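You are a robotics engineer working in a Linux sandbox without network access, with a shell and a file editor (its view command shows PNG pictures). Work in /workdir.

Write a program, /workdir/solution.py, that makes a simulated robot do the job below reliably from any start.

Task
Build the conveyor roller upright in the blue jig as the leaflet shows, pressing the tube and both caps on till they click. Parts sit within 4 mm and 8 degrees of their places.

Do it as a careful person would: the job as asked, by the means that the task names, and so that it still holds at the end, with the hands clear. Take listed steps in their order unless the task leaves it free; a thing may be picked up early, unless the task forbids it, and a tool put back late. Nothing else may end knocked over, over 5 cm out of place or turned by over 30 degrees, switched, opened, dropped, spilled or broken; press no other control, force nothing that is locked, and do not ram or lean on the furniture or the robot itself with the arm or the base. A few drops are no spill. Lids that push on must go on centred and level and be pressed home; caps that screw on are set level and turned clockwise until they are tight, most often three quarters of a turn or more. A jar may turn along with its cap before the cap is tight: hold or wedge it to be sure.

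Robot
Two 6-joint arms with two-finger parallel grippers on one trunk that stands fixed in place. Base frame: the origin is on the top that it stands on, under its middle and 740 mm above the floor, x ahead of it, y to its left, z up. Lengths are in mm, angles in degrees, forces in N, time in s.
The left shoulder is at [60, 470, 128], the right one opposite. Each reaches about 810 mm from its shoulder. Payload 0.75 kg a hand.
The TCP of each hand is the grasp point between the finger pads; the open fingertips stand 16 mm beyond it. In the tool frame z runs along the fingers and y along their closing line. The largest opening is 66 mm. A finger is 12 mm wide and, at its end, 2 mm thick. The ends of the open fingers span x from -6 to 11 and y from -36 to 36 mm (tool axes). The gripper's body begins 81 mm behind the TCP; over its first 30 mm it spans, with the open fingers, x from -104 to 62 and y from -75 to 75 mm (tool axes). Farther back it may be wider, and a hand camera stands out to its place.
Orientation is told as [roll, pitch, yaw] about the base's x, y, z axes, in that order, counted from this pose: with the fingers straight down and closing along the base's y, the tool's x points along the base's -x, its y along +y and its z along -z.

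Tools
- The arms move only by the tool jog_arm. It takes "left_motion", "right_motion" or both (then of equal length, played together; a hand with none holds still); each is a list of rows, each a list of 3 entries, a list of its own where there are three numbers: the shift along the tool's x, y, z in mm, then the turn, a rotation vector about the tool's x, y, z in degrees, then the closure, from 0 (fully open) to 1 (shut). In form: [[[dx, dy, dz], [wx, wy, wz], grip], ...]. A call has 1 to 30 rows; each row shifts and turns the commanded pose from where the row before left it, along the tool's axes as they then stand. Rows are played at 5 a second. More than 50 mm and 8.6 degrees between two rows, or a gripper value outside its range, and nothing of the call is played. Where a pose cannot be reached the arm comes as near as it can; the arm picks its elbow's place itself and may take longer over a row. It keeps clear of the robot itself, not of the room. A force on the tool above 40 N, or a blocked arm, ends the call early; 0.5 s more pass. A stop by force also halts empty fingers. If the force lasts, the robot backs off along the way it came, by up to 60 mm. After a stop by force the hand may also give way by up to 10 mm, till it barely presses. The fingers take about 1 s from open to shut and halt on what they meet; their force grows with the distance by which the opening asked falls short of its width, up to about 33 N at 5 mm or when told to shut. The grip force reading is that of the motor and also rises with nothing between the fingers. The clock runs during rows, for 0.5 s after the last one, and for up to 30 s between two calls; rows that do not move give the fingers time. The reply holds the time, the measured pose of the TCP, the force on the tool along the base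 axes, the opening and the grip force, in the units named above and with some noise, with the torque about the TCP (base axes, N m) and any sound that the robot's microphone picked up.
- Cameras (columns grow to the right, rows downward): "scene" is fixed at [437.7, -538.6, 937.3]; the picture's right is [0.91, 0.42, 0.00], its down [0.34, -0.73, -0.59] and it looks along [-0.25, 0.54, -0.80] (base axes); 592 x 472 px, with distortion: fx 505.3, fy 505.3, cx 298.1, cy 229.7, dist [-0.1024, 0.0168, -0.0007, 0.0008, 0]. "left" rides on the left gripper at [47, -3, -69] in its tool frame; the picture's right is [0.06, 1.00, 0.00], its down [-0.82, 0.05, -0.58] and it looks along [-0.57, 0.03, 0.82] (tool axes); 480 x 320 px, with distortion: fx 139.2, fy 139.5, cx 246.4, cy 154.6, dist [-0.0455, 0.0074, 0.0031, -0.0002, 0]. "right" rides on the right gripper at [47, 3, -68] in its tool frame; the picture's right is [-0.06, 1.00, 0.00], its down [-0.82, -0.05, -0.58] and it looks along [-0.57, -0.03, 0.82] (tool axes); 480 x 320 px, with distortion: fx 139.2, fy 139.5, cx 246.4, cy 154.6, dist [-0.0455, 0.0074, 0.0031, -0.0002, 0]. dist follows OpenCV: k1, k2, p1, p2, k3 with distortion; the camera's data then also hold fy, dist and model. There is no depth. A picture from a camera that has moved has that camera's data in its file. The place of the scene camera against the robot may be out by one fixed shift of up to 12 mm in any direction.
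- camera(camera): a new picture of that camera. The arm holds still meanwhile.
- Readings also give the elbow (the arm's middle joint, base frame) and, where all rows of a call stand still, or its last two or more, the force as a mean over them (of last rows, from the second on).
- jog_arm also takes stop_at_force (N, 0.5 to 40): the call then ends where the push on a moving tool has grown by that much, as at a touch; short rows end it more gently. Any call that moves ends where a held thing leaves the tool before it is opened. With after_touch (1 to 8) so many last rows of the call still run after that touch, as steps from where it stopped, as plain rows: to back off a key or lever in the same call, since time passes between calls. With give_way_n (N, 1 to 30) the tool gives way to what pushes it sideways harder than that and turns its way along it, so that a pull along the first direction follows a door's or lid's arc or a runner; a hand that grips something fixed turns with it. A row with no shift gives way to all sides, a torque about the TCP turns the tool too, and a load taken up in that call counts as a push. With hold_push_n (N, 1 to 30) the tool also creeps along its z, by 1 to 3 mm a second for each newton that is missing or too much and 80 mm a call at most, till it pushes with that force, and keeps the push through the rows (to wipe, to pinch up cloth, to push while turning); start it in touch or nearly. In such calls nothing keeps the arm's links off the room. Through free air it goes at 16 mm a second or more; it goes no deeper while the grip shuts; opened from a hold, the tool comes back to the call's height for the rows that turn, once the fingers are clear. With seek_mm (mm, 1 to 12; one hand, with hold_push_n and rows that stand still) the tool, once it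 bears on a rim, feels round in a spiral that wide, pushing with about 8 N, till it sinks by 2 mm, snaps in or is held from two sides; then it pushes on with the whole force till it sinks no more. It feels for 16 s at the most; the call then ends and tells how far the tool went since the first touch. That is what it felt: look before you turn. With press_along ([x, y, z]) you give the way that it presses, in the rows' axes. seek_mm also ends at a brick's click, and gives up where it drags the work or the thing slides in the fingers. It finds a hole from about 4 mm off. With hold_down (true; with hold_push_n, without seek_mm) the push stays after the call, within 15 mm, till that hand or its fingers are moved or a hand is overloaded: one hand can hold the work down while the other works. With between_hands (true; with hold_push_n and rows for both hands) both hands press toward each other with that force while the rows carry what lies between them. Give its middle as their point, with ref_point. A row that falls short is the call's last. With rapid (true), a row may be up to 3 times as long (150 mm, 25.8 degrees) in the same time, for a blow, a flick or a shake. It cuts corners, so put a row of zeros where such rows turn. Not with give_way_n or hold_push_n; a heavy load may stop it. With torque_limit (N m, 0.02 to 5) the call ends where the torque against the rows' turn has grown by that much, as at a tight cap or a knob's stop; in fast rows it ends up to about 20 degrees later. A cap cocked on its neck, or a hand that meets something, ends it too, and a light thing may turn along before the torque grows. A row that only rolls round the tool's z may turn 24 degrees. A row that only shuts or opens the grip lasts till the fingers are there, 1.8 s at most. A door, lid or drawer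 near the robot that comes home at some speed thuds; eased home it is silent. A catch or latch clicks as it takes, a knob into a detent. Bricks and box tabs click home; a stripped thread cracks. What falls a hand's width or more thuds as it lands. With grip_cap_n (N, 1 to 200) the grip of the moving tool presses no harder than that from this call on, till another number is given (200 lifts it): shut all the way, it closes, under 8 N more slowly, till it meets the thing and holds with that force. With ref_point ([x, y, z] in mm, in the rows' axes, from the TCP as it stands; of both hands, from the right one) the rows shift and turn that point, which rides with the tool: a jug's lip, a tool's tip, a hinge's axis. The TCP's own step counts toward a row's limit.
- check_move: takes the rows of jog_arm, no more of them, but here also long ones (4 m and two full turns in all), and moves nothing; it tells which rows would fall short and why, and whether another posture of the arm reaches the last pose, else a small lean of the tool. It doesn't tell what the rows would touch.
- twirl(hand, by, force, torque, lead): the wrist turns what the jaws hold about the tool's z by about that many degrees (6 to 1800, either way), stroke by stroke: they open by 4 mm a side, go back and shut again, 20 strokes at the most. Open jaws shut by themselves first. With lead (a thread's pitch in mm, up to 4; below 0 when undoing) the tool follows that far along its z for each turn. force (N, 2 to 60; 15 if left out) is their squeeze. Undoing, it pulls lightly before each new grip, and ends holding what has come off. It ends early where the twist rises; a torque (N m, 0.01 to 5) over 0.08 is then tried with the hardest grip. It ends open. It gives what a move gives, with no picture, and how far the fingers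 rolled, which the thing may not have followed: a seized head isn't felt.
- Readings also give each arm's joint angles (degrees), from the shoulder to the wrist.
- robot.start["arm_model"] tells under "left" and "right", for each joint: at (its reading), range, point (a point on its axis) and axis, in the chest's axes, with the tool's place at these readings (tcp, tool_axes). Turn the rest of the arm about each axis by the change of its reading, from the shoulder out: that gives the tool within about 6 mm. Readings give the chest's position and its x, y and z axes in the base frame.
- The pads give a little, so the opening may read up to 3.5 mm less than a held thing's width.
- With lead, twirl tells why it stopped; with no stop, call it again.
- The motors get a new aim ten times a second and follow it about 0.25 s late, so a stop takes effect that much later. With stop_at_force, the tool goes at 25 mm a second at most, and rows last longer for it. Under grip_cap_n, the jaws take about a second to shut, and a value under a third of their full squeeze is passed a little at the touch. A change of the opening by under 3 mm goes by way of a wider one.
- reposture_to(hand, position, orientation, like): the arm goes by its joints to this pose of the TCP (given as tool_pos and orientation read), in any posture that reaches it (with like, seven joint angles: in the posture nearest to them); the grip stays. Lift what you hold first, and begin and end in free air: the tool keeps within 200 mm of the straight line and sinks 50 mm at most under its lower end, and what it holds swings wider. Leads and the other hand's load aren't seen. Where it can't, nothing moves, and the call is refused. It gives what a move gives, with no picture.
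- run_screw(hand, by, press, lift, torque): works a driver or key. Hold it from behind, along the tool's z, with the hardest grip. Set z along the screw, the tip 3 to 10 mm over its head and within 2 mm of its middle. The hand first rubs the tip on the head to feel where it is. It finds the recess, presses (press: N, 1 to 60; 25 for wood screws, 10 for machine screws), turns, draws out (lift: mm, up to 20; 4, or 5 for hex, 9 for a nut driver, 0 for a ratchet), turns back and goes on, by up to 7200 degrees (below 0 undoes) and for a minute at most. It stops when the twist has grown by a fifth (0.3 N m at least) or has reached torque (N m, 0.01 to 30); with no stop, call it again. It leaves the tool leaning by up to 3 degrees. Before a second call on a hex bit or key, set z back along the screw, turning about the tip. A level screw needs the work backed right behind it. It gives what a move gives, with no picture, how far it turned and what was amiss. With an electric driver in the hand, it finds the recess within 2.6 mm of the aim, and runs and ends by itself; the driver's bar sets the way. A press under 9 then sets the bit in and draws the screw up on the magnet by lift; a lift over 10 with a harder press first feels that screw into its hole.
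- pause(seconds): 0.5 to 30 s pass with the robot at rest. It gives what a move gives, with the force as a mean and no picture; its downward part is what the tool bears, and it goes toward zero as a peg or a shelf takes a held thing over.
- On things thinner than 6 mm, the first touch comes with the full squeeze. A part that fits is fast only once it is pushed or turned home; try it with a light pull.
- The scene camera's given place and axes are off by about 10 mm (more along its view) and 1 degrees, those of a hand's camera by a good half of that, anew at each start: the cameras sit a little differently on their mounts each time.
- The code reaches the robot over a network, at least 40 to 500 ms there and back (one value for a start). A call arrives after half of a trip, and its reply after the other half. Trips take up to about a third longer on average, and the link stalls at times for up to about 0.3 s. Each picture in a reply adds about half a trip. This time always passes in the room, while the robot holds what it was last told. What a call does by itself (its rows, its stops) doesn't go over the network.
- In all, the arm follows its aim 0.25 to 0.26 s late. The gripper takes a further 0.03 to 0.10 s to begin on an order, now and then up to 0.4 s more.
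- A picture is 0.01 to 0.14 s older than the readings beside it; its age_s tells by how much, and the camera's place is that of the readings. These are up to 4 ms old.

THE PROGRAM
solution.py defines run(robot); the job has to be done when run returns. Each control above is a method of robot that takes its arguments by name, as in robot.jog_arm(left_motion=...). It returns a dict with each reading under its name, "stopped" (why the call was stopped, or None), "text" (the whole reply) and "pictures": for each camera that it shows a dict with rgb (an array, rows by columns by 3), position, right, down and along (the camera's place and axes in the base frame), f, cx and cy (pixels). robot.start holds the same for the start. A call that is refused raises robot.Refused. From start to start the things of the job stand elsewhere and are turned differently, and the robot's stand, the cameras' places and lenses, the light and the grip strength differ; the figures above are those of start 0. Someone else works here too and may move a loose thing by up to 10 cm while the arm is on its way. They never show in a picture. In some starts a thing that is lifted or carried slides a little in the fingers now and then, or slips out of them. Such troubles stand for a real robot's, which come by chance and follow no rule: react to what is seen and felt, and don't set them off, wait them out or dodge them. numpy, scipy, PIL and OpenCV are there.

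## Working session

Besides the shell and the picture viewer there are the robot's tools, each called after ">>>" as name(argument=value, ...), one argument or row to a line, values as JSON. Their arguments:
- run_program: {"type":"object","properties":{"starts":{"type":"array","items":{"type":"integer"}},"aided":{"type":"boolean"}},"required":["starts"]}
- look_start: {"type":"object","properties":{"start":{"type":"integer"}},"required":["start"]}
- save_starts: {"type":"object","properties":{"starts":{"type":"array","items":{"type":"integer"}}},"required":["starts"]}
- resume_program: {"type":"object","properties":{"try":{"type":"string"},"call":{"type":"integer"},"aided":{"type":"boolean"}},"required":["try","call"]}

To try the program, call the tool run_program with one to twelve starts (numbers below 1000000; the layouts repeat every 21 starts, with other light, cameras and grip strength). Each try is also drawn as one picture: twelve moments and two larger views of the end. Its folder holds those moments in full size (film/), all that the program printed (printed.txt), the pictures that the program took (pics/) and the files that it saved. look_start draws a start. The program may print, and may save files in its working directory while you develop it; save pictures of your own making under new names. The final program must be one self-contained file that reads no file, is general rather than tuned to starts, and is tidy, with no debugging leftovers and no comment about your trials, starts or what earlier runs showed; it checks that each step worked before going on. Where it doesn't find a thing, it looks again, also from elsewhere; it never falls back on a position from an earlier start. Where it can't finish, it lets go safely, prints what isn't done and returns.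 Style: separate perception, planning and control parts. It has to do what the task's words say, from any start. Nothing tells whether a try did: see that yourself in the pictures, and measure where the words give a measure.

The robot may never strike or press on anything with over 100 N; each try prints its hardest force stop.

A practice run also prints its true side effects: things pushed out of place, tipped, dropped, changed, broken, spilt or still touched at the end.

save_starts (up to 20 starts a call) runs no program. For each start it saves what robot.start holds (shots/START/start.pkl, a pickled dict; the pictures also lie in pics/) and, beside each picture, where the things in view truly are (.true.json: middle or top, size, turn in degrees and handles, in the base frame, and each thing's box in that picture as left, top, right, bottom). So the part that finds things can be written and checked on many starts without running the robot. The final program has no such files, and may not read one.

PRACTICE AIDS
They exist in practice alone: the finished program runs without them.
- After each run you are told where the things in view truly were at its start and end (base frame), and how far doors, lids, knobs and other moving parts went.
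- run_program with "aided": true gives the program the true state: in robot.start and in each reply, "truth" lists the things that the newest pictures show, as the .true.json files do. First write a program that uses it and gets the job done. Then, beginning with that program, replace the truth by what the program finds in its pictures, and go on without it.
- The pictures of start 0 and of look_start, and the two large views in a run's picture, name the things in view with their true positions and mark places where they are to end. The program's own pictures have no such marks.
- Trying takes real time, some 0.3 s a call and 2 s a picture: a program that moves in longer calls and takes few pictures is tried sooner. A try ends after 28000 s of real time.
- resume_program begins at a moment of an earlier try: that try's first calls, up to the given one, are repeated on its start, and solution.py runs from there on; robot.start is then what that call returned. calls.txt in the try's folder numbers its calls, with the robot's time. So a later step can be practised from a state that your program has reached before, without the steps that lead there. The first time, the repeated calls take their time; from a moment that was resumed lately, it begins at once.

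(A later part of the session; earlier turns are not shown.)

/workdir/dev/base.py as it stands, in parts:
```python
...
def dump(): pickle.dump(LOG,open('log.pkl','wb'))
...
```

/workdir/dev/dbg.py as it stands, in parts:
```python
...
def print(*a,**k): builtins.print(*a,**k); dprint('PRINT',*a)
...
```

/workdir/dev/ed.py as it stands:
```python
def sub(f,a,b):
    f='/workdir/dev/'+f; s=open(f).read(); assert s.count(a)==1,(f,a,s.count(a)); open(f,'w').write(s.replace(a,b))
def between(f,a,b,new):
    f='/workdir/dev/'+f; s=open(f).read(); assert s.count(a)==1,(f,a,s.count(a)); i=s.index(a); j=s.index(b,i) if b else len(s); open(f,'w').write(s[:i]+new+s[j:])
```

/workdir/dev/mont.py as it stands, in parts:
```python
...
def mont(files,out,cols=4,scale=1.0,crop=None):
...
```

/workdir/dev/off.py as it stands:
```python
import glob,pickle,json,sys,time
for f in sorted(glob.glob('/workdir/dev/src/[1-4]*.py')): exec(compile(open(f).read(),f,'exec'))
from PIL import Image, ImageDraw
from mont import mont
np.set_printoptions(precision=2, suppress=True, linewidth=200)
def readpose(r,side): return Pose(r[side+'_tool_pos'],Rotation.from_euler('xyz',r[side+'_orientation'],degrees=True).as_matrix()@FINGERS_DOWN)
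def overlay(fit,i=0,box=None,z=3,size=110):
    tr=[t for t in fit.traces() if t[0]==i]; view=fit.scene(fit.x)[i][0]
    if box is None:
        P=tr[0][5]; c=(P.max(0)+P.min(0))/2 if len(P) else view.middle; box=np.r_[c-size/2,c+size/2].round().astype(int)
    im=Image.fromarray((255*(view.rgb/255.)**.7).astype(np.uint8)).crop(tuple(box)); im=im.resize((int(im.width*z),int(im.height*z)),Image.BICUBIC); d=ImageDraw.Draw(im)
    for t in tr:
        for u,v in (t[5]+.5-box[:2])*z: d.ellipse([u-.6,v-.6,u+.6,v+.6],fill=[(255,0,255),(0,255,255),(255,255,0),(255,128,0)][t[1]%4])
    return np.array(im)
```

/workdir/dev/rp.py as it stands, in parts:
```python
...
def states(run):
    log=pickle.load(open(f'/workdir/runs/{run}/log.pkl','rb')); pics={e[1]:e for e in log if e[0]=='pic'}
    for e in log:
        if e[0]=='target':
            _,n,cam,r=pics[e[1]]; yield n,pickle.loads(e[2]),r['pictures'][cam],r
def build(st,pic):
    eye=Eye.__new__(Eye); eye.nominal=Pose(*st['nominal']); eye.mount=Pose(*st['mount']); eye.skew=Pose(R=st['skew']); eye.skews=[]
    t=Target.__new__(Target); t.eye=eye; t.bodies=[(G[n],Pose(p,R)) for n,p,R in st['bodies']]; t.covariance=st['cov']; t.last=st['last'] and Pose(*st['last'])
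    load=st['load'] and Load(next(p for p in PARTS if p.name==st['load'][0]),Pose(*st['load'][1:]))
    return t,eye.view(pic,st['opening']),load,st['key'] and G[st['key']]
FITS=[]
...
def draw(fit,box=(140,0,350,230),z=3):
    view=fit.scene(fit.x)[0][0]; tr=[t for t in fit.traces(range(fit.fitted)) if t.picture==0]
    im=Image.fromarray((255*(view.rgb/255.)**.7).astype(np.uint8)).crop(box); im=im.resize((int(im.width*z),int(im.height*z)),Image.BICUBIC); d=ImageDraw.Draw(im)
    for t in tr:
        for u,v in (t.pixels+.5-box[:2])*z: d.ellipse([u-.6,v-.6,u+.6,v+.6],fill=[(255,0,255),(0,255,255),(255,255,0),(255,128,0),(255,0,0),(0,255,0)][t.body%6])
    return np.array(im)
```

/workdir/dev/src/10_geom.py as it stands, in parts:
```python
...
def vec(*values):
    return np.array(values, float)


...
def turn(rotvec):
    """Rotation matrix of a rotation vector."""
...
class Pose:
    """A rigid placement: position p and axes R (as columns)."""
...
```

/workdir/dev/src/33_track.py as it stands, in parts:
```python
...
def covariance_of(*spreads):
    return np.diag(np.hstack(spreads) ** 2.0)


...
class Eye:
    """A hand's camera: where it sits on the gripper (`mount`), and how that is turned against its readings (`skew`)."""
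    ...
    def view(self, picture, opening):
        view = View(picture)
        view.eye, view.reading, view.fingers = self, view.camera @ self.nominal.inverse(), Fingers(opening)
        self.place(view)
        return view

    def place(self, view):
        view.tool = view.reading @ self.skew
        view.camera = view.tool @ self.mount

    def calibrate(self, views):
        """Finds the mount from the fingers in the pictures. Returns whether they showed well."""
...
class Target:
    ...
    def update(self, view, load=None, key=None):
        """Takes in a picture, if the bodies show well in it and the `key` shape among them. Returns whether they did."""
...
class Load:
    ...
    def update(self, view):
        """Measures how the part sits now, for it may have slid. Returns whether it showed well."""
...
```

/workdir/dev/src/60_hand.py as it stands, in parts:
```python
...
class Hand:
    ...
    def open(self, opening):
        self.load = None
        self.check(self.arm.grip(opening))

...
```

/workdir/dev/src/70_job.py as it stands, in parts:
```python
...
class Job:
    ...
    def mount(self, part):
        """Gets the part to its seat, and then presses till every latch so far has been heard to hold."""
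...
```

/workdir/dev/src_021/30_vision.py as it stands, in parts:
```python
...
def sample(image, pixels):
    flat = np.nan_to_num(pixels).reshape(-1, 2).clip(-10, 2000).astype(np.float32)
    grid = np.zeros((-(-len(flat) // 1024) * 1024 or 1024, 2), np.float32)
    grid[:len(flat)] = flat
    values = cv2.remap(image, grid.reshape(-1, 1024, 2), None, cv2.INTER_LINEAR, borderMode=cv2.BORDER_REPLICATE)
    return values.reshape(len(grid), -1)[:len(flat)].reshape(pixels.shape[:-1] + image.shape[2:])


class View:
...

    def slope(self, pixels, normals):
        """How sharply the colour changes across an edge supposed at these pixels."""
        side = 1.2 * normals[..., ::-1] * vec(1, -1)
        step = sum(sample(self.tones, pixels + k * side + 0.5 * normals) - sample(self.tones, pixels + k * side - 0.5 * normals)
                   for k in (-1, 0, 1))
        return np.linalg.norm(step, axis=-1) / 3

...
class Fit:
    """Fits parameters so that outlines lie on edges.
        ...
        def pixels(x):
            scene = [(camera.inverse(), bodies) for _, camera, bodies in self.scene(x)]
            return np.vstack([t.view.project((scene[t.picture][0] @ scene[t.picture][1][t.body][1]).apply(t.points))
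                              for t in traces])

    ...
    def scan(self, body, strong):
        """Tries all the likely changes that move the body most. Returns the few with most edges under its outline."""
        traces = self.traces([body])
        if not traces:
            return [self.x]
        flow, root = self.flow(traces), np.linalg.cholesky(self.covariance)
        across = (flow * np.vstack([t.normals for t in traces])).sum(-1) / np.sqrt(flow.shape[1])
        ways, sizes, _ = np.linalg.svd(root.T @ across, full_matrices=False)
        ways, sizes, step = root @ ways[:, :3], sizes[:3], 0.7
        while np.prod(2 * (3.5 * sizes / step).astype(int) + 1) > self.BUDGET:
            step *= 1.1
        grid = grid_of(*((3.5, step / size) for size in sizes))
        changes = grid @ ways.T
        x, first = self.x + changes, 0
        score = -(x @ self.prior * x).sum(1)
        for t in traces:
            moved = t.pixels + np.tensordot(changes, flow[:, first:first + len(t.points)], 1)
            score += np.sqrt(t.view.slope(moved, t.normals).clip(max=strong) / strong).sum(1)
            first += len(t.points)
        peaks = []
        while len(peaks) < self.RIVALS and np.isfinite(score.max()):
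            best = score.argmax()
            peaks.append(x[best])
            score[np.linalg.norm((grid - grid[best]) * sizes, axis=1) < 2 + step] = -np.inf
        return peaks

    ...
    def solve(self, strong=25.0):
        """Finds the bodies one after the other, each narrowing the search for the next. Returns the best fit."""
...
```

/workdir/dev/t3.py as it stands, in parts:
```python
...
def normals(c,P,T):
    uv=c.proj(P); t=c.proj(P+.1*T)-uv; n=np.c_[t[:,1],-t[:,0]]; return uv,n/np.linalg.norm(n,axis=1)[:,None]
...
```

>>> save_starts(
  starts=[120,121,122,123,124,125,126,127,128,129,130,131,132,133,134,135,136,137,138,139],
)

```text
shots/120: start.pkl, pics/000_scene.true.json, pics/000_right.true.json, pics/000_left.true.json
shots/121: start.pkl, pics/000_scene.true.json, pics/000_right.true.json, pics/000_left.true.json
shots/122: start.pkl, pics/000_scene.true.json, pics/000_right.true.json, pics/000_left.true.json
shots/123: start.pkl, pics/000_scene.true.json, pics/000_right.true.json, pics/000_left.true.json
shots/124: start.pkl, pics/000_scene.true.json, pics/000_right.true.json, pics/000_left.true.json
shots/125: start.pkl, pics/000_scene.true.json, pics/000_right.true.json, pics/000_left.true.json
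shots/126: start.pkl, pics/000_scene.true.json, pics/000_right.true.json, pics/000_left.true.json
shots/127: start.pkl, pics/000_scene.true.json, pics/000_right.true.json, pics/000_left.true.json
shots/128: start.pkl, pics/000_scene.true.json, pics/000_right.true.json, pics/000_left.true.json
shots/129: start.pkl, pics/000_scene.true.json, pics/000_right.true.json, pics/000_left.true.json
shots/130: start.pkl, pics/000_scene.true.json, pics/000_right.true.json, pics/000_left.true.json
shots/131: start.pkl, pics/000_scene.true.json, pics/000_right.true.json, pics/000_left.true.json
shots/132: start.pkl, pics/000_scene.true.json, pics/000_right.true.json, pics/000_left.true.json
shots/133: start.pkl, pics/000_scene.true.json, pics/000_right.true.json, pics/000_left.true.json
shots/134: start.pkl, pics/000_scene.true.json, pics/000_right.true.json, pics/000_left.true.json
shots/135: start.pkl, pics/000_scene.true.json, pics/000_right.true.json, pics/000_left.true.json
shots/136: start.pkl, pics/000_scene.true.json, pics/000_right.true.json, pics/000_left.true.json
shots/137: start.pkl, pics/000_scene.true.json, pics/000_right.true.json, pics/000_left.true.json
shots/138: start.pkl, pics/000_scene.true.json, pics/000_right.true.json, pics/000_left.true.json
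shots/139: start.pkl, pics/000_scene.true.json, pics/000_right.true.json, pics/000_left.true.json
```

>>> save_starts(
  starts=[140,141,142,143,144,145,146,147,148,149,150,151,152,153,154,155,156,157,158,159],
)

```text
shots/140: start.pkl, pics/000_scene.true.json, pics/000_right.true.json, pics/000_left.true.json
shots/141: start.pkl, pics/000_scene.true.json, pics/000_right.true.json, pics/000_left.true.json
shots/142: start.pkl, pics/000_scene.true.json, pics/000_right.true.json, pics/000_left.true.json
shots/143: start.pkl, pics/000_scene.true.json, pics/000_right.true.json, pics/000_left.true.json
shots/144: start.pkl, pics/000_scene.true.json, pics/000_right.true.json, pics/000_left.true.json
shots/145: start.pkl, pics/000_scene.true.json, pics/000_right.true.json, pics/000_left.true.json
shots/146: start.pkl, pics/000_scene.true.json, pics/000_right.true.json, pics/000_left.true.json
shots/147: start.pkl, pics/000_scene.true.json, pics/000_right.true.json, pics/000_left.true.json
shots/148: start.pkl, pics/000_scene.true.json, pics/000_right.true.json, pics/000_left.true.json
shots/149: start.pkl, pics/000_scene.true.json, pics/000_right.true.json, pics/000_left.true.json
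shots/150: start.pkl, pics/000_scene.true.json, pics/000_right.true.json, pics/000_left.true.json
shots/151: start.pkl, pics/000_scene.true.json, pics/000_right.true.json, pics/000_left.true.json
shots/152: start.pkl, pics/000_scene.true.json, pics/000_right.true.json, pics/000_left.true.json
shots/153: start.pkl, pics/000_scene.true.json, pics/000_right.true.json, pics/000_left.true.json
shots/154: start.pkl, pics/000_scene.true.json, pics/000_right.true.json, pics/000_left.true.json
shots/155: start.pkl, pics/000_scene.true.json, pics/000_right.true.json, pics/000_left.true.json
shots/156: start.pkl, pics/000_scene.true.json, pics/000_right.true.json, pics/000_left.true.json
shots/157: start.pkl, pics/000_scene.true.json, pics/000_right.true.json, pics/000_left.true.json
shots/158: start.pkl, pics/000_scene.true.json, pics/000_right.true.json, pics/000_left.true.json
shots/159: start.pkl, pics/000_scene.true.json, pics/000_right.true.json, pics/000_left.true.json
```

```bash
cd /workdir/dev; cat > t24.py <<'EOF'
# calibration over saved starts (single picture)
from rp import *
out={}
t=time.time()
for s in list(range(40))+list(range(100,160)):
    st=pickle.load(open(f'/workdir/shots/{s}/start.pkl','rb'))
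    for side in ('left','right'):
        eye=Eye(st['pictures'][side],readpose(st,side)); v=eye.view(st['pictures'][side],st[side+'_gripper_width'])
        FITS.clear(); ok=eye.calibrate([v]); f=max(FITS,key=lambda f:f.merit)
        out[s,side]=(eye.mount.p-eye.nominal.p,f.support[0],ok)
print('%.1fs'%(time.time()-t))
pickle.dump(out,open(sys.argv[1],'wb'))
print('low',[(k,v[0].round(1),round(float(v[1]),2)) for k,v in out.items() if v[1]<0.85])
d=np.array([v[0] for v in out.values() if v[1]>=.85]); print(d.mean(0),d.std(0),d.min(0),d.max(0))
EOF
python t24.py /tmp/cal0.pkl
```

```text
28.3s
low [((1, 'left'), array([-6.2,  0.6,  1.8]), 0.67), ((31, 'left'), array([-11.7,   0.6,   4.5]), 0.76), ((39, 'right'), array([-4.3, -3.9, 10.6]), 0.76), ((110, 'right'), array([0.4, 6.1, 8.7]), 0.73), ((128, 'right'), array([-2.7,  3.3,  5.5]), 0.83), ((146, 'right'), array([ 1.2, -1.1,  2.6]), 0.74), ((149, 'right'), array([ 1.6, -1.1, -4. ]), 0.83)]
[ 0.32 -0.11 -1.08] [4.54 3.09 5.84] [-12.65 -10.85 -19.51] [12.33  8.45 13.2 ]
```

```bash
cd /workdir/dev; cp -r src src_024; python - <<'EOF'
from ed import *
sub('src/30_vision.py','''    def slope(self, pixels, normals):
        """How sharply the colour changes across an edge supposed at these pixels."""
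        side = 1.2 * normals[..., ::-1] * vec(1, -1)
        step = sum(sample(self.tones, pixels + k * side + 0.5 * normals) - sample(self.tones, pixels + k * side - 0.5 * normals)
                   for k in (-1, 0, 1))
''','''    def slope(self, pixels, normals, width=1.0):
        """How much the colour changes within that width, across an edge supposed at these pixels."""
        side, half = 1.2 * normals[..., ::-1] * vec(1, -1), width / 2 * normals
        step = sum(sample(self.tones, pixels + k * side + half) - sample(self.tones, pixels + k * side - half) for k in (-1, 0, 1))
''')
sub('src/30_vision.py','t.view.slope(moved, t.normals).clip','t.view.slope(moved, t.normals, max(step, 1)).clip')
EOF
python t24.py /tmp/cal1.pkl; python - <<'EOF'
import pickle,numpy as np
a,b=(pickle.load(open(f'/tmp/cal{i}.pkl','rb')) for i in (0,1))
for k in a:
    if abs(a[k][0]-b[k][0]).max()>.3: print(k,a[k][0].round(1),round(a[k][1],2),b[k][0].round(1),round(b[k][1],2))
EOF
```

```text
25.6s
low [((1, 'left'), array([-6.2,  0.6,  1.8]), 0.67), ((39, 'right'), array([-4.3, -3.9, 10.6]), 0.76), ((104, 'right'), array([0.1, 6.2, 9.5]), 0.76), ((110, 'right'), array([0.4, 6.1, 8.7]), 0.73), ((127, 'left'), array([-7.6,  5. ,  7.6]), 0.67), ((128, 'right'), array([-2.7,  3.3,  5.5]), 0.83), ((146, 'right'), array([ 1.2, -1.1,  2.6]), 0.74), ((149, 'right'), array([ 1.6, -1.1, -4. ]), 0.83)]
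[ 0.27 -0.18 -1.09] [4.55 3.04 5.77] [-12.65 -10.85 -19.51] [12.33  8.47 13.22]
(31, 'left') [-11.7   0.6   4.5] 0.76 [-10.7  -0.7   0.8] 1.0
(104, 'right') [ 6.4  6.2 -8.9] 0.86 [0.1 6.2 9.5] 0.76
(127, 'left') [-8.4  5.5  9.8] 1.0 [-7.6  5.   7.6] 0.67
```

```bash
cd /workdir/dev; python - <<'EOF'
from ed import *
between('src/33_track.py','''        def mount(x):''','''class Target:''','''        def mount(depth, x):
            return self.nominal @ Pose(x[:3] + vec(0, 0, depth), turn(x[3:]))

        def fit(depth):
            return Fit(lambda x: [(view, mount(depth, x), [(view.fingers, Pose())]) for view in views], 1,
                       covariance_of(5, 5, 2, [0.4] * 3)).solve(strong=50.0)

        fits = {depth: fit(depth) for depth in range(-24, 25, 4)}
        depth = max(fits, key=lambda depth: fits[depth].merit)
        self.mount = mount(depth, fits[depth].x)
        for view in views:
            self.place(view)
        return fits[depth].share > 0.8


''')
EOF
python t24.py /tmp/cal1.pkl; python - <<'EOF'
import pickle,numpy as np
a,b=(pickle.load(open(f'/tmp/cal{i}.pkl','rb')) for i in (0,1))
for k in a:
    if abs(a[k][0]-b[k][0]).max()>.3: print(k,a[k][0].round(1),round(a[k][1],2),b[k][0].round(1),round(b[k][1],2))
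EOF
```

```text
264.1s
low [((128, 'right'), array([-2.7,  3.3,  5.4]), 0.83), ((146, 'right'), array([ 1. , -1.3,  3.2]), 0.8), ((149, 'right'), array([ 1.6, -1.1, -4. ]), 0.83)]
[ 0.23 -0.08 -1.02] [4.64 3.12 5.93] [-12.65 -10.91 -19.61] [12.35  8.48 13.19]
(1, 'left') [-6.2  0.6  1.8] 0.67 [-8.8  4.3 10.6] 0.98
(31, 'left') [-11.7   0.6   4.5] 0.76 [-10.8  -0.7   0.8] 1.0
(39, 'right') [-4.3 -3.9 10.6] 0.76 [-3.6 -3.   8.6] 0.97
(110, 'right') [0.4 6.1 8.7] 0.73 [  6.9   6.3 -10. ] 0.92
(146, 'right') [ 1.2 -1.1  2.6] 0.74 [ 1.  -1.3  3.2] 0.8
```

```bash
cd /workdir/dev; cat > t25.py <<'EOF'
# rivals of one logged target update
from rp import *
run=sys.argv[1]; ns=list(map(int,sys.argv[2:])); ims=[]
R=[]
_r=Fit.refine
def refine(self,x,bodies,reaches):
    r=_r(self,x,bodies,reaches)
    if reaches[0]>2: R.append((bodies,copy(r)))
    return r
Fit.refine=refine
for n,st,pic,r in states(run):
    if n not in ns: continue
    t,view,load,key=build(st,pic); R.clear(); ok=t.update(view,load,key)
    print('pic',n,ok)
    for b,f in R:
        if b==f.fitted:
            print('  ',f.x,'merit %.1f'%f.merit,'prior %.1f'%(f.x@f.prior@f.x),f.support,f.shown); ims.append(draw(f,box=(215,40,280,120),z=5))
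mont(ims[:12],'/tmp/m.png',4,1)
EOF
python t25.py 024_start1 68 69
```

```text
pic 68 True
   [-0.92 -3.92  0.54  0.33  0.91  0.19  0.13 -0.   -0.    0.    0.7  -0.18 -0.  ] merit 42.9 prior 2.9 [0.85 0.37] [106  52]
   [ 1.72 -5.04 -0.46  0.29  0.49 -0.3   0.05 -0.   -0.   -0.    0.78  0.52 -0.  ] merit 37.6 prior 4.4 [0.81 0.36] [107  53]
   [ 4.13 -3.42 -0.77  0.43 -0.18 -0.25 -0.07  0.   -0.   -0.    0.23  1.07 -0.  ] merit 42.0 prior 5.2 [0.8  0.47] [109  53]
   [ 0.54 -3.52  0.57  0.37  0.57  0.12  0.07 -0.   -0.   -0.    0.42  0.33  0.01] merit 43.4 prior 1.8 [0.83 0.38] [107  50]
pic 69 True
   [-0.6  -0.34 -0.1  -0.19  0.13  0.09  0.15 -0.   -0.   -0.    0.03  0.1   0.  ] merit 37.6 prior 1.2 [0.84 0.28] [100  43]
   [-1.11 -0.82 -0.17 -0.14  0.27  0.06  0.02 -0.   -0.   -0.    0.08  0.11  0.02] merit 42.6 prior 0.2 [0.84 0.37] [100  43]
   [-4.73 -2.94 -0.37 -0.14  1.19  0.05 -0.   -0.    0.    0.    0.2  -0.16 -0.01] merit 46.7 prior 2.7 [0.83 0.5 ] [102  52]
   [ 2.87 -2.08 -1.96 -0.38 -0.38 -0.64  0.01 -0.   -0.   -0.    0.09  0.23  0.01] merit 47.2 prior 1.8 [0.83 0.49] [103  47]
   [-0.11 -3.11 -1.56 -0.24  0.32 -0.5   0.01 -0.   -0.    0.    0.19  0.08 -0.  ] merit 43.8 prior 1.2 [0.86 0.38] [100  45]
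```

View /tmp/m.png

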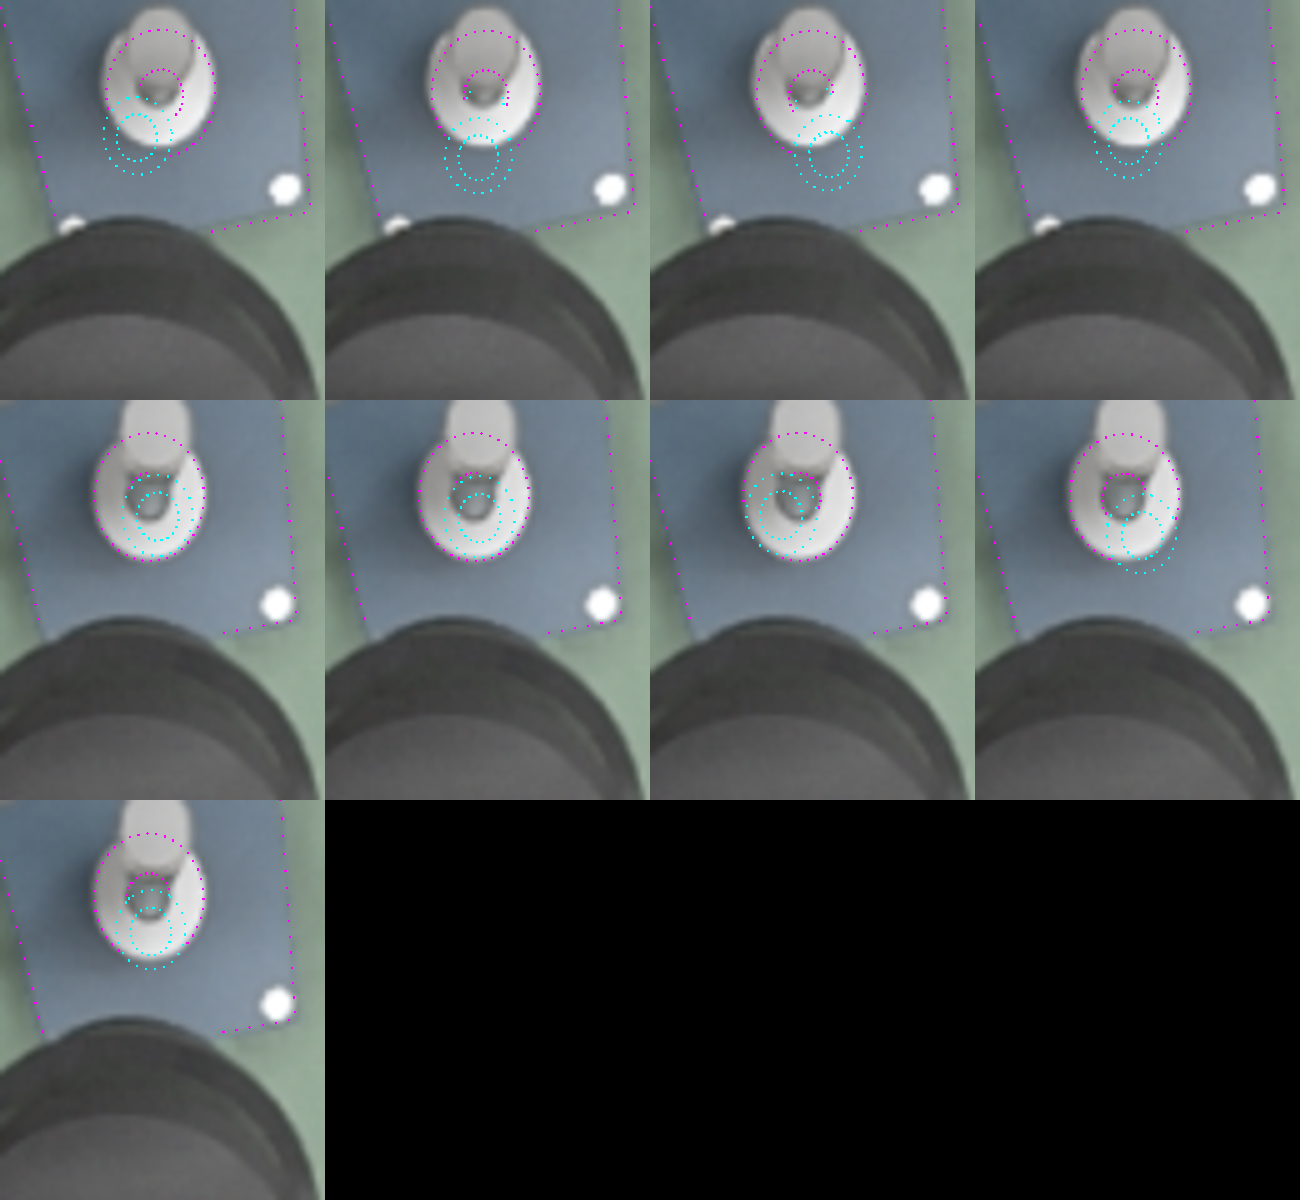

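```bash
cd /workdir/runs; for d in 01[2-9]_* 02*; do [ -f $d/debug.txt ] && awk -v d=$d '/^== /{step=$2" "$3} /^ - feel_in/{print d, step, $0} /^PRINT Trying/{ if (d !~ /^02[234]/) print d, step, $0}' $d/debug.txt; done | cut -c1-170; echo; for d in 013_* 021_* 022_* 024_*; do awk -v d=$d '/^== /{step=$2" "$3; c=0} step=="deliver pulley" && /target/ && c<3 {c++; print d, $0}' $d/debug.txt | sed 's/ d \[[^]]*\] yaw [^ ]*//' | cut -c1-170; done
```

```text
012_start0 deliver yellow  - feel_in ([74.0, 41.0, 205.0], 5)
012_start0 deliver yellow PRINT Trying again: the arm stopped: stopped in row 3 (left hand): it sank and bears again, or is held from two sides; the commanded pose is now
012_start0 deliver yellow PRINT Trying again: the camera doesn't show what was expected.
012_start1 fetch pulley PRINT Trying again: the camera doesn't show what was expected.
012_start1 deliver pulley PRINT Trying again: the camera doesn't show what was expected.
012_start2 deliver spindle  - feel_in ([233.0, 202.0, 139.0], 2)
012_start2 fetch tube PRINT Trying again: the tube left the fingers.
013_start10 deliver spindle  - feel_in ([73.0, 37.0, 139.0], 2)
013_start10 deliver spindle  - feel_in ([73.0, 38.0, 139.0], 3)
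013_start10 deliver spindle PRINT Trying again: the spindle doesn't go on.
013_start10 deliver yellow PRINT Trying again: the camera doesn't show what was expected.
013_start11 deliver spindle  - feel_in ([125.0, -6.0, 140.0], 3)
013_start11 deliver spindle  - feel_in ([123.0, -12.0, 139.0], 2)
013_start11 deliver spindle PRINT Trying again: the spindle doesn't go on.
013_start11 deliver spindle  - feel_in ([123.0, -11.0, 139.0], 3)
013_start11 deliver spindle  - feel_in ([122.0, -11.0, 139.0], 3)
013_start11 deliver spindle PRINT Trying again: the spindle doesn't go on.
013_start11 deliver spindle  - feel_in ([123.0, -12.0, 139.0], 2)
013_start11 deliver spindle  - feel_in ([124.0, -11.0, 139.0], 2)
013_start11 deliver spindle PRINT Trying again: the spindle doesn't go on.
013_start11 deliver spindle  - feel_in ([123.0, -11.0, 139.0], 3)
013_start11 deliver spindle  - feel_in ([123.0, -11.0, 139.0], 3)
013_start11 deliver spindle PRINT Trying again: the spindle doesn't go on.
013_start11 deliver spindle  - feel_in ([124.0, -10.0, 139.0], 4)
013_start11 inspect spindle PRINT Trying again: the spindle isn't on the stack.
013_start11 fetch spindle PRINT Trying again: the spindle can't be reached.
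013_start11 fetch spindle PRINT Trying again: the fingers missed the spindle.
013_start11 fetch spindle PRINT Trying again: the spindle isn't where it was.
013_start11 fetch spindle PRINT Trying again: the spindle can't be reached.
013_start11 fetch spindle PRINT Trying again: the fingers missed the spindle.
013_start11 fetch spindle PRINT Trying again: the fingers missed the spindle.
013_start11 fetch spindle PRINT Trying again: the fingers missed the spindle.
013_start11 fetch spindle PRINT Trying again: the fingers missed the spindle.
013_start11 fetch spindle PRINT Trying again: the fingers can't get down to the spindle.
013_start11 fetch spindle PRINT Trying again: the fingers missed the spindle.
013_start11 fetch spindle PRINT Trying again: the fingers missed the spindle.
013_start11 fetch spindle PRINT Trying again: the fingers missed the spindle.
013_start11 fetch spindle PRINT Trying again: the fingers can't get down to the spindle.
013_start11 fetch spindle PRINT Trying again: the fingers missed the spindle.
013_start11 fetch spindle PRINT Trying again: the spindle can't be reached.
013_start11 fetch spindle PRINT Trying again: the camera doesn't show what was expected.
013_start11 fetch spindle PRINT Trying again: the spindle can't be reached.
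013_start12 deliver spindle  - feel_in ([237.0, 276.0, 139.0], 2)
013_start12 deliver spindle  - feel_in ([237.0, 275.0, 139.0], 1)
013_start12 deliver spindle PRINT Trying again: the spindle doesn't go on.
013_start12 fetch pulley PRINT Trying again: the camera doesn't show what was expected.
013_start14 fetch yellow PRINT Trying again: the yellow cap left the fingers.
013_start2 deliver red PRINT Trying again: the camera doesn't show what was expected.
013_start4 deliver spindle  - feel_in ([240.0, 198.0, 139.0], 1)
013_start4 deliver spindle  - feel_in ([237.0, 203.0, 139.0], 2)
013_start4 deliver spindle PRINT Trying again: the spindle doesn't go on.
013_start5 deliver spindle  - feel_in ([239.0, 200.0, 139.0], 1)
013_start5 deliver yellow PRINT Trying again: the yellow cap left the fingers.
013_start5 fetch yellow PRINT Trying again: the yellow cap isn't where it was.
013_start5 fetch yellow PRINT Trying again: the yellow cap can't be reached.
013_start5 fetch yellow PRINT Trying again: the fingers missed the yellow cap.
013_start5 fetch yellow PRINT Trying again: the fingers missed the yellow cap.
013_start6 deliver spindle  - feel_in ([235.0, 204.0, 139.0], 1)
013_start6 fetch pulley PRINT Trying again: the camera doesn't show what was expected.
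013_start6 deliver yellow PRINT Trying again: the camera doesn't show what was expected.
013_start6 deliver red  - feel_in ([237.0, 206.0, 217.0], 1)
013_start7 deliver spindle PRINT Trying again: the arm stopped: stopped in row 1 (left hand): the force on the tool passed its limit at 40 N (the readings are from after 
013_start7 inspect spindle PRINT Trying again: the camera doesn't show what was expected.
013_start7 deliver spindle PRINT Trying again: the camera doesn't show what was expected.
013_start7 deliver spindle PRINT Trying again: the camera doesn't show what was expected.
013_start7 deliver spindle PRINT Trying again: the camera doesn't show what was expected.
013_start7 deliver spindle PRINT Trying again: the camera doesn't show what was expected.
013_start7 deliver spindle PRINT Trying again: the camera doesn't show what was expected.
013_start7 deliver spindle PRINT Trying again: the camera doesn't show what was expected.
013_start7 deliver spindle PRINT Trying again: the camera doesn't show what was expected.
013_start7 deliver spindle PRINT Trying again: the camera doesn't show what was expected.
013_start7 deliver spindle PRINT Trying again: the camera doesn't show what was expected.
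013_start7 deliver spindle PRINT Trying again: the camera doesn't show what was expected.
013_start7 deliver spindle PRINT Trying again: the camera doesn't show what was expected.
013_start7 deliver spindle PRINT Trying again: the camera doesn't show what was expected.
013_start7 deliver spindle PRINT Trying again: the camera doesn't show what was expected.
013_start7 deliver spindle PRINT Trying again: the camera doesn't show what was expected.
013_start7 deliver spindle PRINT Trying again: the camera doesn't show what was expected.
013_start7 deliver spindle PRINT Trying again: the camera doesn't show what was expected.
013_start7 deliver spindle PRINT Trying again: the camera doesn't show what was expected.
013_start7 deliver spindle PRINT Trying again: the camera doesn't show what was expected.
013_start7 deliver spindle PRINT Trying again: the camera doesn't show what was expected.
013_start7 deliver spindle PRINT Trying again: the camera doesn't show what was expected.
013_start7 deliver spindle PRINT Trying again: the camera doesn't show what was expected.
013_start7 deliver spindle PRINT Trying again: the camera doesn't show what was expected.
013_start7 deliver spindle PRINT Trying again: the camera doesn't show what was expected.
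013_start7 deliver spindle PRINT Trying again: the camera doesn't show what was expected.
013_start7 deliver spindle PRINT Trying again: the camera doesn't show what was expected.
013_start8 deliver spindle  - feel_in ([121.0, -11.0, 140.0], 1)
013_start8 deliver spindle  - feel_in ([121.0, -11.0, 140.0], 1)
013_start8 deliver spindle PRINT Trying again: the spindle doesn't go on.
013_start8 deliver spindle  - feel_in ([122.0, -13.0, 139.0], 2)
021_start11 fetch red PRINT Trying again: the camera doesn't show what was expected.
021_start12 fetch pulley PRINT Trying again: the camera doesn't show what was expected.
021_start12 fetch pulley PRINT Trying again: the pulley isn't where it was.
021_start12 fetch pulley PRINT Trying again: the camera doesn't show what was expected.
021_start12 fetch pulley PRINT Trying again: the pulley isn't where it was.
021_start12 fetch pulley PRINT Trying again: the pulley isn't where it was.
021_start12 fetch pulley PRINT Trying again: the pulley isn't where it was.
021_start12 fetch pulley PRINT Trying again: the pulley isn't where it was.
021_start12 fetch pulley PRINT Trying again: the pulley isn't where it was.
021_start12 fetch pulley PRINT Trying again: the pulley can't be reached.
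021_start12 fetch pulley PRINT Trying again: the pulley isn't where it was.
021_start12 fetch pulley PRINT Trying again: the fingers can't get down to the pulley.
021_start12 fetch pulley PRINT Trying again: the fingers can't get down to the pulley.
021_start12 fetch pulley PRINT Trying again: the pulley isn't where it was.
021_start12 fetch pulley PRINT Trying again: the pulley can't be reached.
021_start12 fetch pulley PRINT Trying again: the pulley isn't where it was.
021_start12 fetch pulley PRINT Trying again: the pulley can't be reached.
021_start12 fetch pulley PRINT Trying again: the pulley can't be reached.
021_start7 fetch yellow PRINT Trying again: the camera doesn't show what was expected.
024_start1 deliver pulley  - feel_in ([243.0, 193.0, 228.0], 11)
024_start1 deliver pulley  - feel_in ([243.0, 195.0, 219.0], 40)
024_start3 deliver yellow  - feel_in ([131.0, -25.0, 209.0], 2)

013_start10   pic24 target True dskew [-0.7 -0.9  0.1] own [-0.3  0.2  0. ] sup [92 75] [83 79] skew [-1.9  1.1  0.7] base [68.1 44.3 -1.9]
013_start10   pic25 target True dskew [-0.3 -0.1 -0. ] own [-0.   0.2  0. ] sup [96 81] [89 77] skew [-2.1  1.   0.7] base [67.3 44.1 -1.4]
013_start10   pic26 target True dskew [-0.3 -0.  -0.1] own [-0.   0.1 -0. ] sup [87 88] [129  36] skew [-2.4  1.   0.6] base [67.3 43.9 -1.4]
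013_start12   pic27 target True dskew [-0.3 -1.3  0.1] own [-0.1 -0.6 -0. ] sup [83 71] [113  49] skew [-4.2  1.   0.7] base [232.1 268.1  -1.3]
013_start12   pic28 target True dskew [ 0.1 -0.2  0.2] own [-0.2 -0.  -0. ] sup [75 83] [104  43] skew [-4.1  0.8  1. ] base [231.9 267.7  -1.3]
013_start12   pic29 target True dskew [-0.   0.4 -0.1] own [0.1 0.1 0. ] sup [81  0] [104   0] skew [-4.1  1.2  0.9] base [231.9 267.4  -1.6]
013_start14   pic20 target True dskew [ 0.1 -0.4 -0. ] own [ 0.2 -0.3  0. ] sup [55 77] [40 75] skew [1.3 1.5 2.4] base [74.5 35.4  1.9]
013_start14   pic21 target True dskew [ 0.1  0.  -0. ] own [ 0.1  0.1 -0. ] sup [56 77] [39 74] skew [1.3 1.5 2.4] base [73.9 35.5  1.8]
013_start14   pic22 target True dskew [0.1 0.  0.1] own [ 0.1 -0.  -0. ] sup [69 71] [92 32] skew [1.4 1.6 2.4] base [74.2 35.9  2. ]
013_start2   pic20 target True dskew [-0.3 -0.1 -0.2] own [-0.   0.1  0. ] sup [83 88] [121  53] skew [-0.1 -0.4  3.1] base [237.8 204.5  -4.8]
013_start2   pic21 target True dskew [-0.   0.   0.1] own [ 0. -0.  0.] sup [81 88] [119  52] skew [-0.1 -0.4  3.2] base [237.9 204.3  -4.7]
013_start2   pic22 target True dskew [-0.   0.2 -0.1] own [0. 0. 0.] sup [76 90] [123  10] skew [-0.1 -0.3  3.1] base [237.8 204.   -4.7]
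013_start3   pic20 target True dskew [-0.5  0.2  0. ] own [-0.2  0.6  0. ] sup [94 91] [107  62] skew [-0.   0.1  3.3] base [126.6 -26.6  -1.6]
013_start3   pic21 target True dskew [-0.2  0.  -0.1] own [0.  0.2 0. ] sup [91 90] [104  61] skew [-0.2  0.1  3.3] base [125.8 -26.4  -1.4]
013_start3   pic22 target True dskew [-0.   0.   0.1] own [0. 0. 0.] sup [86 63] [137  22] skew [-0.3  0.1  3.4] base [125.4 -26.2  -1.9]
013_start4   pic24 target True dskew [ 0.2 -0.3 -0.1] own [-0.4 -0.2  0. ] sup [90 88] [103  52] skew [-4.1 -0.3  1.8] base [231.2 200.2  -2.4]
013_start4   pic25 target True dskew [-0.  -0.2 -0.1] own [-0.1 -0.1  0. ] sup [91 89] [102  49] skew [-4.2 -0.4  1.7] base [231.6 199.7  -2.4]
013_start4   pic26 target True dskew [-0.   0.4 -0.3] own [0.1 0.1 0. ] sup [87  0] [93  0] skew [-4.2 -0.   1.4] base [231.2 199.3  -2.8]
013_start5   pic21 target True dskew [0.  0.3 0.1] own [0.5 0.3 0. ] sup [89 84] [110  53] skew [ 1.7 -0.2 -0.1] base [239.1 205.8  -3.5]
013_start5   pic22 target True dskew [ 0.1  0.1 -0.1] own [0.1 0.1 0. ] sup [91 94] [109  53] skew [ 1.7 -0.1 -0.2] base [238.9 206.   -3.2]
013_start5   pic23 target True dskew [ 0.   0.1 -0.2] own [0.1 0.  0. ] sup [82 81] [128  16] skew [ 1.7  0.1 -0.4] base [238.5 206.2  -3.9]
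013_start6   pic24 target True dskew [-0.5  0.3 -0.1] own [-0.6 -0.1 -0. ] sup [80 78] [115  52] skew [-4.1 -1.1 -3. ] base [234.3 203.2  -3.5]
013_start6   pic25 target True dskew [-0.  -0.2  0. ] own [-0.2 -0.2 -0. ] sup [80 90] [113  53] skew [-4.1 -1.4 -3. ] base [235.  201.8  -3.4]
013_start6   pic26 target True dskew [-0.2  0.5 -0.4] own [0.1 0.  0. ] sup [77 75] [119   8] skew [-4.3 -0.9 -3.4] base [234.9 201.1  -3.7]
013_start8   pic24 target True dskew [-1.   0.2  0.2] own [-0.3  0.3  0. ] sup [86 78] [111  70] skew [-1.3 -2.6  0.4] base [129.7 -21.   -2.5]
013_start8   pic25 target True dskew [-0.1  0.1  0.1] own [-0.1  0.1  0. ] sup [89 81] [108  70] skew [-1.4 -2.5  0.5] base [129.3 -21.5  -2.5]
013_start8   pic26 target True dskew [0.  0.2 0.1] own [-0.1  0.   0. ] sup [86 90] [149  30] skew [-1.4 -2.3  0.6] base [128.9 -22.   -3.5]
013_start9   pic20 target True dskew [-0.1  0.6 -0.1] own [ 0.3  0.1 -0. ] sup [85 75] [115  53] skew [-4.5  1.  -2.1] base [229.  201.2  -2.9]
013_start9   pic21 target True dskew [-0.1  0.1  0.1] own [ 0.1 -0.   0. ] sup [84 88] [116  52] skew [-4.6  1.1 -2. ] base [228.9 201.5  -2.8]
013_start9   pic22 target True dskew [-0.1  0.1 -0.2] own [ 0. -0. -0.] sup [81 83] [126  12] skew [-4.7  1.2 -2.3] base [228.7 201.3  -2.8]
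021_start11   pic20 target True dskew [ 0.1 -0.   0. ] own [-0.2  0.6  0. ] sup [90 86] [111  68] skew [-0.3  1.1 -0.6] base [119.8  -8.3  -0.3]
021_start11   pic21 target True dskew [-0.1 -0.   0.1] own [ 0.   0.1 -0. ] sup [95 91] [108  68] skew [-0.4  1.1 -0.6] base [119.6  -8.3  -0.3]
021_start11   pic22 target True dskew [-0.   0.2  0.3] own [-0.2  0.1  0. ] sup [86 88] [144  26] skew [-0.4  1.3 -0.3] base [118.5  -8.8  -1.2]
021_start2   pic20 target True dskew [-0.3 -0.8 -0.1] own [-0.7  0.  -0. ] sup [80 81] [121  53] skew [ 0.3 -1.3  3.3] base [238.6 200.9  -3.6]
021_start2   pic21 target True dskew [ 0.2 -0.3 -0.1] own [-0.3 -0.1 -0. ] sup [86 90] [114  52] skew [ 0.5 -1.6  3.2] base [238.4 199.7  -3.9]
021_start2   pic22 target True dskew [ 0.1  0.5 -0.1] own [0.  0.1 0. ] sup [72 90] [121  10] skew [ 0.6 -1.1  3.1] base [238.3 198.9  -4.3]
021_start6   pic22 target True dskew [-0.3  0.1 -0.1] own [-0.7 -0.5 -0. ] sup [81 96] [123  50] skew [-4.2 -1.2 -2.9] base [235.1 202.6  -3.8]
021_start6   pic23 target True dskew [-0.1 -0.1 -0.1] own [-0.1 -0.1 -0. ] sup [77 94] [113  50] skew [-4.4 -1.3 -3. ] base [235.6 201.9  -3.8]
021_start6   pic24 target True dskew [-0.1  0.5 -0.2] own [ 0.  0. -0.] sup [71 62] [120   8] skew [-4.4 -0.9 -3.2] base [235.7 201.1  -3.8]
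021_start7   pic20 target True dskew [ 0.1 -0.7 -0.1] own [-0.6 -0.1 -0. ] sup [87 83] [121  53] skew [ 1.  -0.6 -1.3] base [237.5 268.6  -3.7]
021_start7   pic21 target True dskew [ 0.1 -0.3  0. ] own [-0.2 -0.1 -0. ] sup [80 88] [119  52] skew [ 1.1 -0.9 -1.2] base [238.1 267.6  -4.5]
021_start7   pic22 target True dskew [ 0.1  0.4 -0. ] own [0.  0.1 0. ] sup [ 74 100] [122  10] skew [ 1.2 -0.4 -1.2] base [238.3 267.1  -4.8]
021_start8   pic22 target True dskew [-0.8  0.2  0.2] own [-0.   0.7  0. ] sup [90 74] [105  79] skew [-1.6 -2.9  0.5] base [131.6 -18.5  -4. ]
021_start8   pic23 target True dskew [-0.2  0.  -0.1] own [0.  0.1 0. ] sup [93 69] [92 79] skew [-1.8 -2.9  0.4] base [131.2 -18.1  -4.2]
021_start8   pic24 target True dskew [-0.1  0.   0.2] own [-0.  0.  0.] sup [91 77] [129  36] skew [-1.9 -2.9  0.6] base [130.7 -18.   -4.4]
022_start10   pic37 target True dskew [-1.2 -1.   0.2] own [-0.3  0.1  0. ] sup [90 72] [82 77] skew [-1.7  1.1  0.7] base [68.3 45.  -1.6]
022_start10   pic38 target True dskew [-0.1  0.   0.1] own [-0.1  0.1  0. ] sup [87 77] [88 77] skew [-1.8  1.1  0.8] base [68.2 44.3 -1.2]
022_start10   pic39 target True dskew [-0.2 -0.1 -0.2] own [-0.  0.  0.] sup [86 86] [130  36] skew [-2.   1.   0.5] base [68.5 44.4 -1.3]
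022_start3   pic26 target False dskew [ 0.1 -0.3  0.1] own [0. 0. 0.] sup [96  0] [28  0] skew [ 0.6 -0.3  3. ] base [126.3 -27.1  -1.6]
022_start3   pic27 target False dskew [ 0.2 -0.3  0.1] own [0. 0. 0.] sup [91  0] [23  0] skew [ 0.6 -0.3  3. ] base [126.3 -27.1  -1.6]
022_start3   pic28 target False dskew [ 0.1 -0.4  0.1] own [0. 0. 0.] sup [80  0] [26  0] skew [ 0.6 -0.3  3. ] base [126.3 -27.1  -1.6]
024_start1   pic68 target True dskew [0.5 0.1 0.1] own [0.4 0.3 0. ] sup [83 42] [107  49] skew [ 0.1 -0.9 -0.2] base [235.4 190.8   3. ]
024_start1   pic69 target True dskew [0.1 0.1 0.1] own [ 0.   0.1 -0. ] sup [84 18] [100  43] skew [-0.3 -1.6 -0.2] base [238.5 188.5   1. ]
024_start1   pic69 target True dskew [-0.4 -0.7  0. ] own [0.1 0.2 0. ] sup [83 45] [106  48] skew [-0.3 -1.6 -0.2] base [238.5 188.5   1. ]
024_start1   pic90 target True dskew [ 0.5  1.  -0.1] own [-0.6 -0.3  0. ] sup [92 50] [105  46] skew [ 0.1  0.1 -0.3] base [237.5 189.1   4.8]
024_start1   pic91 target True dskew [0.2 0.2 0.1] own [-0.3  0.  -0. ] sup [93 47] [101  44] skew [ 0.3  0.3 -0.2] base [237.3 188.1   5.3]
024_start1   pic92 target True dskew [ 0.  -0.  -0.1] own [-0.1  0.  -0. ] sup [94  0] [101   0] skew [ 0.4  0.3 -0.2] base [236.9 187.5   5.9]
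024_start3   pic56 target True dskew [-0.4  0.5  0.1] own [-0.1  0.7  0. ] sup [96 91] [107  69] skew [ 0.1 -0.   3.6] base [126.  -26.3  -1.2]
024_start3   pic57 target True dskew [-0.1  0.1 -0.2] own [-0.   0.1  0. ] sup [97 86] [106  68] skew [-0.   0.   3.4] base [125.9 -26.2  -1.2]
024_start3   pic58 target True dskew [-0.1 -0.   0. ] own [-0.  0.  0.] sup [92 61] [134  26] skew [-0.1  0.   3.4] base [125.8 -26.3  -1.9]
024_start4   pic45 target True dskew [ 0.2 -1.2 -0.1] own [-0.6 -0.3  0. ] sup [85 98] [120  53] skew [-4.3 -1.3  2.1] base [233.6 198.3  -5.1]
024_start4   pic46 target True dskew [-0.1  0.1 -0.5] own [-0.1 -0.1  0. ] sup [91 95] [104  48] skew [-4.4 -1.2  1.5] base [233.8 197.3  -4.8]
024_start4   pic47 target True dskew [-0.   0.5 -0.1] own [0.1 0.  0. ] sup [87  0] [108   0] skew [-4.4 -0.7  1.5] base [234.  197.   -5.2]
```

```bash
cd /workdir/runs; grep -h '== inspect spindle' 024_start*/debug.txt 023_start*/debug.txt; grep -v '^      ' 024_start3/debug.txt | cut -c1-200 | sed -n '17,60p'; ls 024_start3/pics | head -60 | tr '\n' ' '
```

```text
== inspect spindle left real 484 truth ([121.0, 184.0, 6.0], 90)
== inspect spindle left real 620 truth ([237.0, 202.0, 110.0], 180)
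== inspect spindle right real 327 truth ([131.0, -25.0, 110.0], 0)
== inspect spindle left real 342 truth ([237.0, 201.0, 110.0], 1)
== inspect spindle left real 351 truth ([237.0, 202.0, 110.0], 0)
== inspect spindle right real 114 truth ([75.0, 40.0, 110.0], 0)
== inspect spindle right real 561 truth ([131.0, -25.0, 110.0], 0)
  pic10 target True d [-0.9 -0.7  2. ] yaw 0.0 dskew [-0.1  0.2  0. ] own [0.  0.1 0. ] sup [81 74] [79 93] skew [ 0.6 -0.5  3.4] base [ 302.  -275.9    1.5]
   grip 0 -> 11.2 26.0
  pic11 load True (array([ 0.2, -0.1, -0.2,  0.2, -1.2,  0. ]), 83, 103) (array([-0.2, -0.1,  1.2,  0.2, -1.7,  0. ]), 59, 97) [44, 18, 17, 9, 9] H [  2.1   0.1 151. ] slant -0.5 truth ([304.0, -276.0
   !!DROP at [ 332.1 -332.   389.    67.3   48.2]
   !! jog_arm call 45 t 73.2 stopped None heard thud
   grip 66 -> 66.0 0.1
PRINT Trying again: dropped on purpose.
   grip 66.0 -> 66.0 0.0
== search spindle right real 106 truth ([336.0, -317.0, 6.0], 90)
== examine spindle right real 139 truth ([336.0, -317.0, 6.0], 90)
   grip 66.0 -> 66.0 0.0
== fetch spindle right real 181 truth ([336.0, -317.0, 6.0], 90)
  plan ('right', 0.4, array([ 301.5, -367.2,   17.5,   67.3,    0. ]), True) pose [ 290.7 -393.1    6. ] [0.4 0.9 0. ]
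   grip 34 -> 34.0 0.0
  pic19 target True d [-1.2 -5.2 -4.8] yaw -1.6 dskew [-0.  -1.8 -0.2] own [] sup [60] [162] skew [ 0.6 -2.3  3.3] base [ 380.6 -221.     1.3]
  pic19 target True d [-1.  -5.2 -5.3] yaw -1.7 dskew [-0.  -1.7 -0.1] own [] sup [60] [164] skew [ 0.6 -2.3  3.3] base [ 380.6 -221.     1.3]
 - grasp None
  pic20 target True d [ 0.4 -2.4  1.1] yaw 0.1 dskew [0.6 0.9 0.7] own [] sup [70] [145] skew [ 1.2 -1.5  4. ] base [ 381.  -223.4    2.3]
PRINT Trying again: the fingers can't get down to the spindle.
   grip 66.0 -> 66.0 0.0
== fetch spindle right real 217 truth ([336.0, -317.0, 6.0], 90)
  plan ('right', 1.8, array([ 371.6, -241.1,   17.5,   65.7,    0. ]), True) pose [ 380.6 -221.     6. ] [-0.4 -0.9 -0. ]
   grip 34 -> 34.0 0.2
  pic21 target True d [-6.  -0.9 -0.1] yaw 1.0 dskew [ 0.2 -0.2 -0.1] own [] sup [55] [93] skew [ 0.9 -0.9  3.5] base [ 296.  -400.4    5.9]
  pic21 target True d [ -5.4  -2.7 -14.8] yaw 1.6 dskew [ 0.3  2.3 -0. ] own [] sup [66] [99] skew [ 0.9 -0.9  3.5] base [ 296.  -400.4    5.9]
 - grasp None
  pic22 target True d [ 4.5 -4.6  1.2] yaw -0.0 dskew [2.8 0.7 0.1] own [] sup [58] [79] skew [0.7 1.8 3.6] base [ 298.2 -395.2   -7.8]
  pic22 target True d [  3.5   4.6 -13.7] yaw -0.8 dskew [-0.   2.6  0. ] own [] sup [75] [93] skew [0.7 1.8 3.6] base [ 298.2 -395.2   -7.8]
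PRINT Trying again: the fingers can't get down to the spindle.
   grip 66.0 -> 66.0 0.0
== fetch spindle right real 235 truth ([336.0, -317.0, 6.0], 90)
  plan ('right', 3.6, array([ 304.7, -380.2,   17.5, -113.3,    0. ]), True) pose [ 296.  -400.4    6. ] [0.4 0.9 0. ]
   grip 34 -> 34.0 0.1
  pic23 target True d [-0.7 -0.4  6.7] yaw -0.3 dskew [ 0.  -0.8  0. ] own [] sup [57] [87] skew [ 0.7 -1.4  3.6] base [ 372.9 -221.9   12.7]
  pic23 target True d [-5.8  3.5 -1.1] yaw 0.5 dskew [-0.6  0.1  0.1] own [] sup [55] [89] skew [ 0.7 -1.4  3.6] base [ 372.9 -221.9   12.7]
 - grasp None
  pic24 target True d [ 1.9 -1.  -0.7] yaw -0.0 dskew [-0.9 -0.  -0.1] own [] sup [76] [80] skew [-0.2 -1.4  3.4] base [ 374.8 -222.9   12. ]
  pic25 target True d [-0.1 -0.1 -0.4] yaw -0.0 dskew [ 0.  -0.1 -0.3] own [] sup [60] [70] skew [-0.1 -1.5  3.2] base [ 374.8 -223.    11.5]
  pic25 target True d [ 1.4  1.9 -1.3] yaw -0.5 dskew [ 0.  -0.2 -0. ] own [] sup [63] [72] skew [-0.1 -1.5  3.2] base [ 374.8 -223.    11.5]
   grip 0 -> 11.2 26.0
 - swing_up ([334.0, -315.0, 6.0], 90)
  pic26 load True (array([-3.5,  0. ,  1. ,  0.8, -1.1,  0. ]), 74, 97) (array([-3.4,  0.3, -1.7,  0.9, -1.5,  0.1]), 66, 95) [27, 18, 12] H [ -1.1  -1.6 180.3] slant -1.5 truth ([307.0, -380.0, 144.0
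== deliver spindle right real 276 truth ([307.0, -380.0, 144.0], 1)
  pic27 load True (array([-2. , -0.1,  3. , -0.2,  1. , -0. ]), 78, 98) (array([-3.3, -0.1, -6.3, -0.2,  1.3, -0. ]), 76, 99) [34, 21, 10] H [ -0.2  -1.2 183.4] slant -0.6 truth ([128.0, 6.0, 162.0], 
000_left.json 000_left.png 000_right.json 000_right.png 000_scene.json 000_scene.png 004_left.json 004_left.png 007_left.json 007_left.png 009_left.json 009_left.png 013_right.json 013_right.png 016_right.json 016_right.png 018_right.json 018_right.png 021_scene.json 021_scene.png 025_right.json 025_right.png 028_right.json 028_right.png 038_right.json 038_right.png 052_right.json 052_right.png 061_right.json 061_right.png 064_scene.json 064_scene.png 066_right.json 066_right.png 068_right.json 068_right.png 071_right.json 071_right.png 077_right.json 077_right.png 080_right.json 080_right.png 085_right.json 085_right.png 087_right.json 087_right.png 099_right.json 099_right.png 101_right.json 101_right.png 114_right.json 114_right.png 116_right.json 116_right.png 120_right.json 120_right.png 135_right.json 135_right.png 140_right.json 140_right.png 
```

```bash
cd /workdir/dev; cat > t26.py <<'EOF'
# crops of logged pictures: python t26.py run x0,y0,x1,y1 zoom cols n...
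from rp import *
run=sys.argv[1]; box=tuple(map(int,sys.argv[2].split(','))); z=float(sys.argv[3]); cols=int(sys.argv[4]); ns=list(map(int,sys.argv[5:]))
log=pickle.load(open(f'/workdir/runs/{run}/log.pkl','rb')); ims=[]
for e in log:
    if e[0]=='pic' and e[1] in ns:
        im=Image.fromarray(e[3]['pictures'][e[2]]['rgb']).crop(box); ims.append(np.array(im.resize((int(im.width*z),int(im.height*z)),Image.BICUBIC)))
mont(ims,'/tmp/m.png',cols,1)
EOF
python t26.py 024_start3 170,0,330,220 3 3 17 19 20 21 22 25
```

```text
(no output)
```

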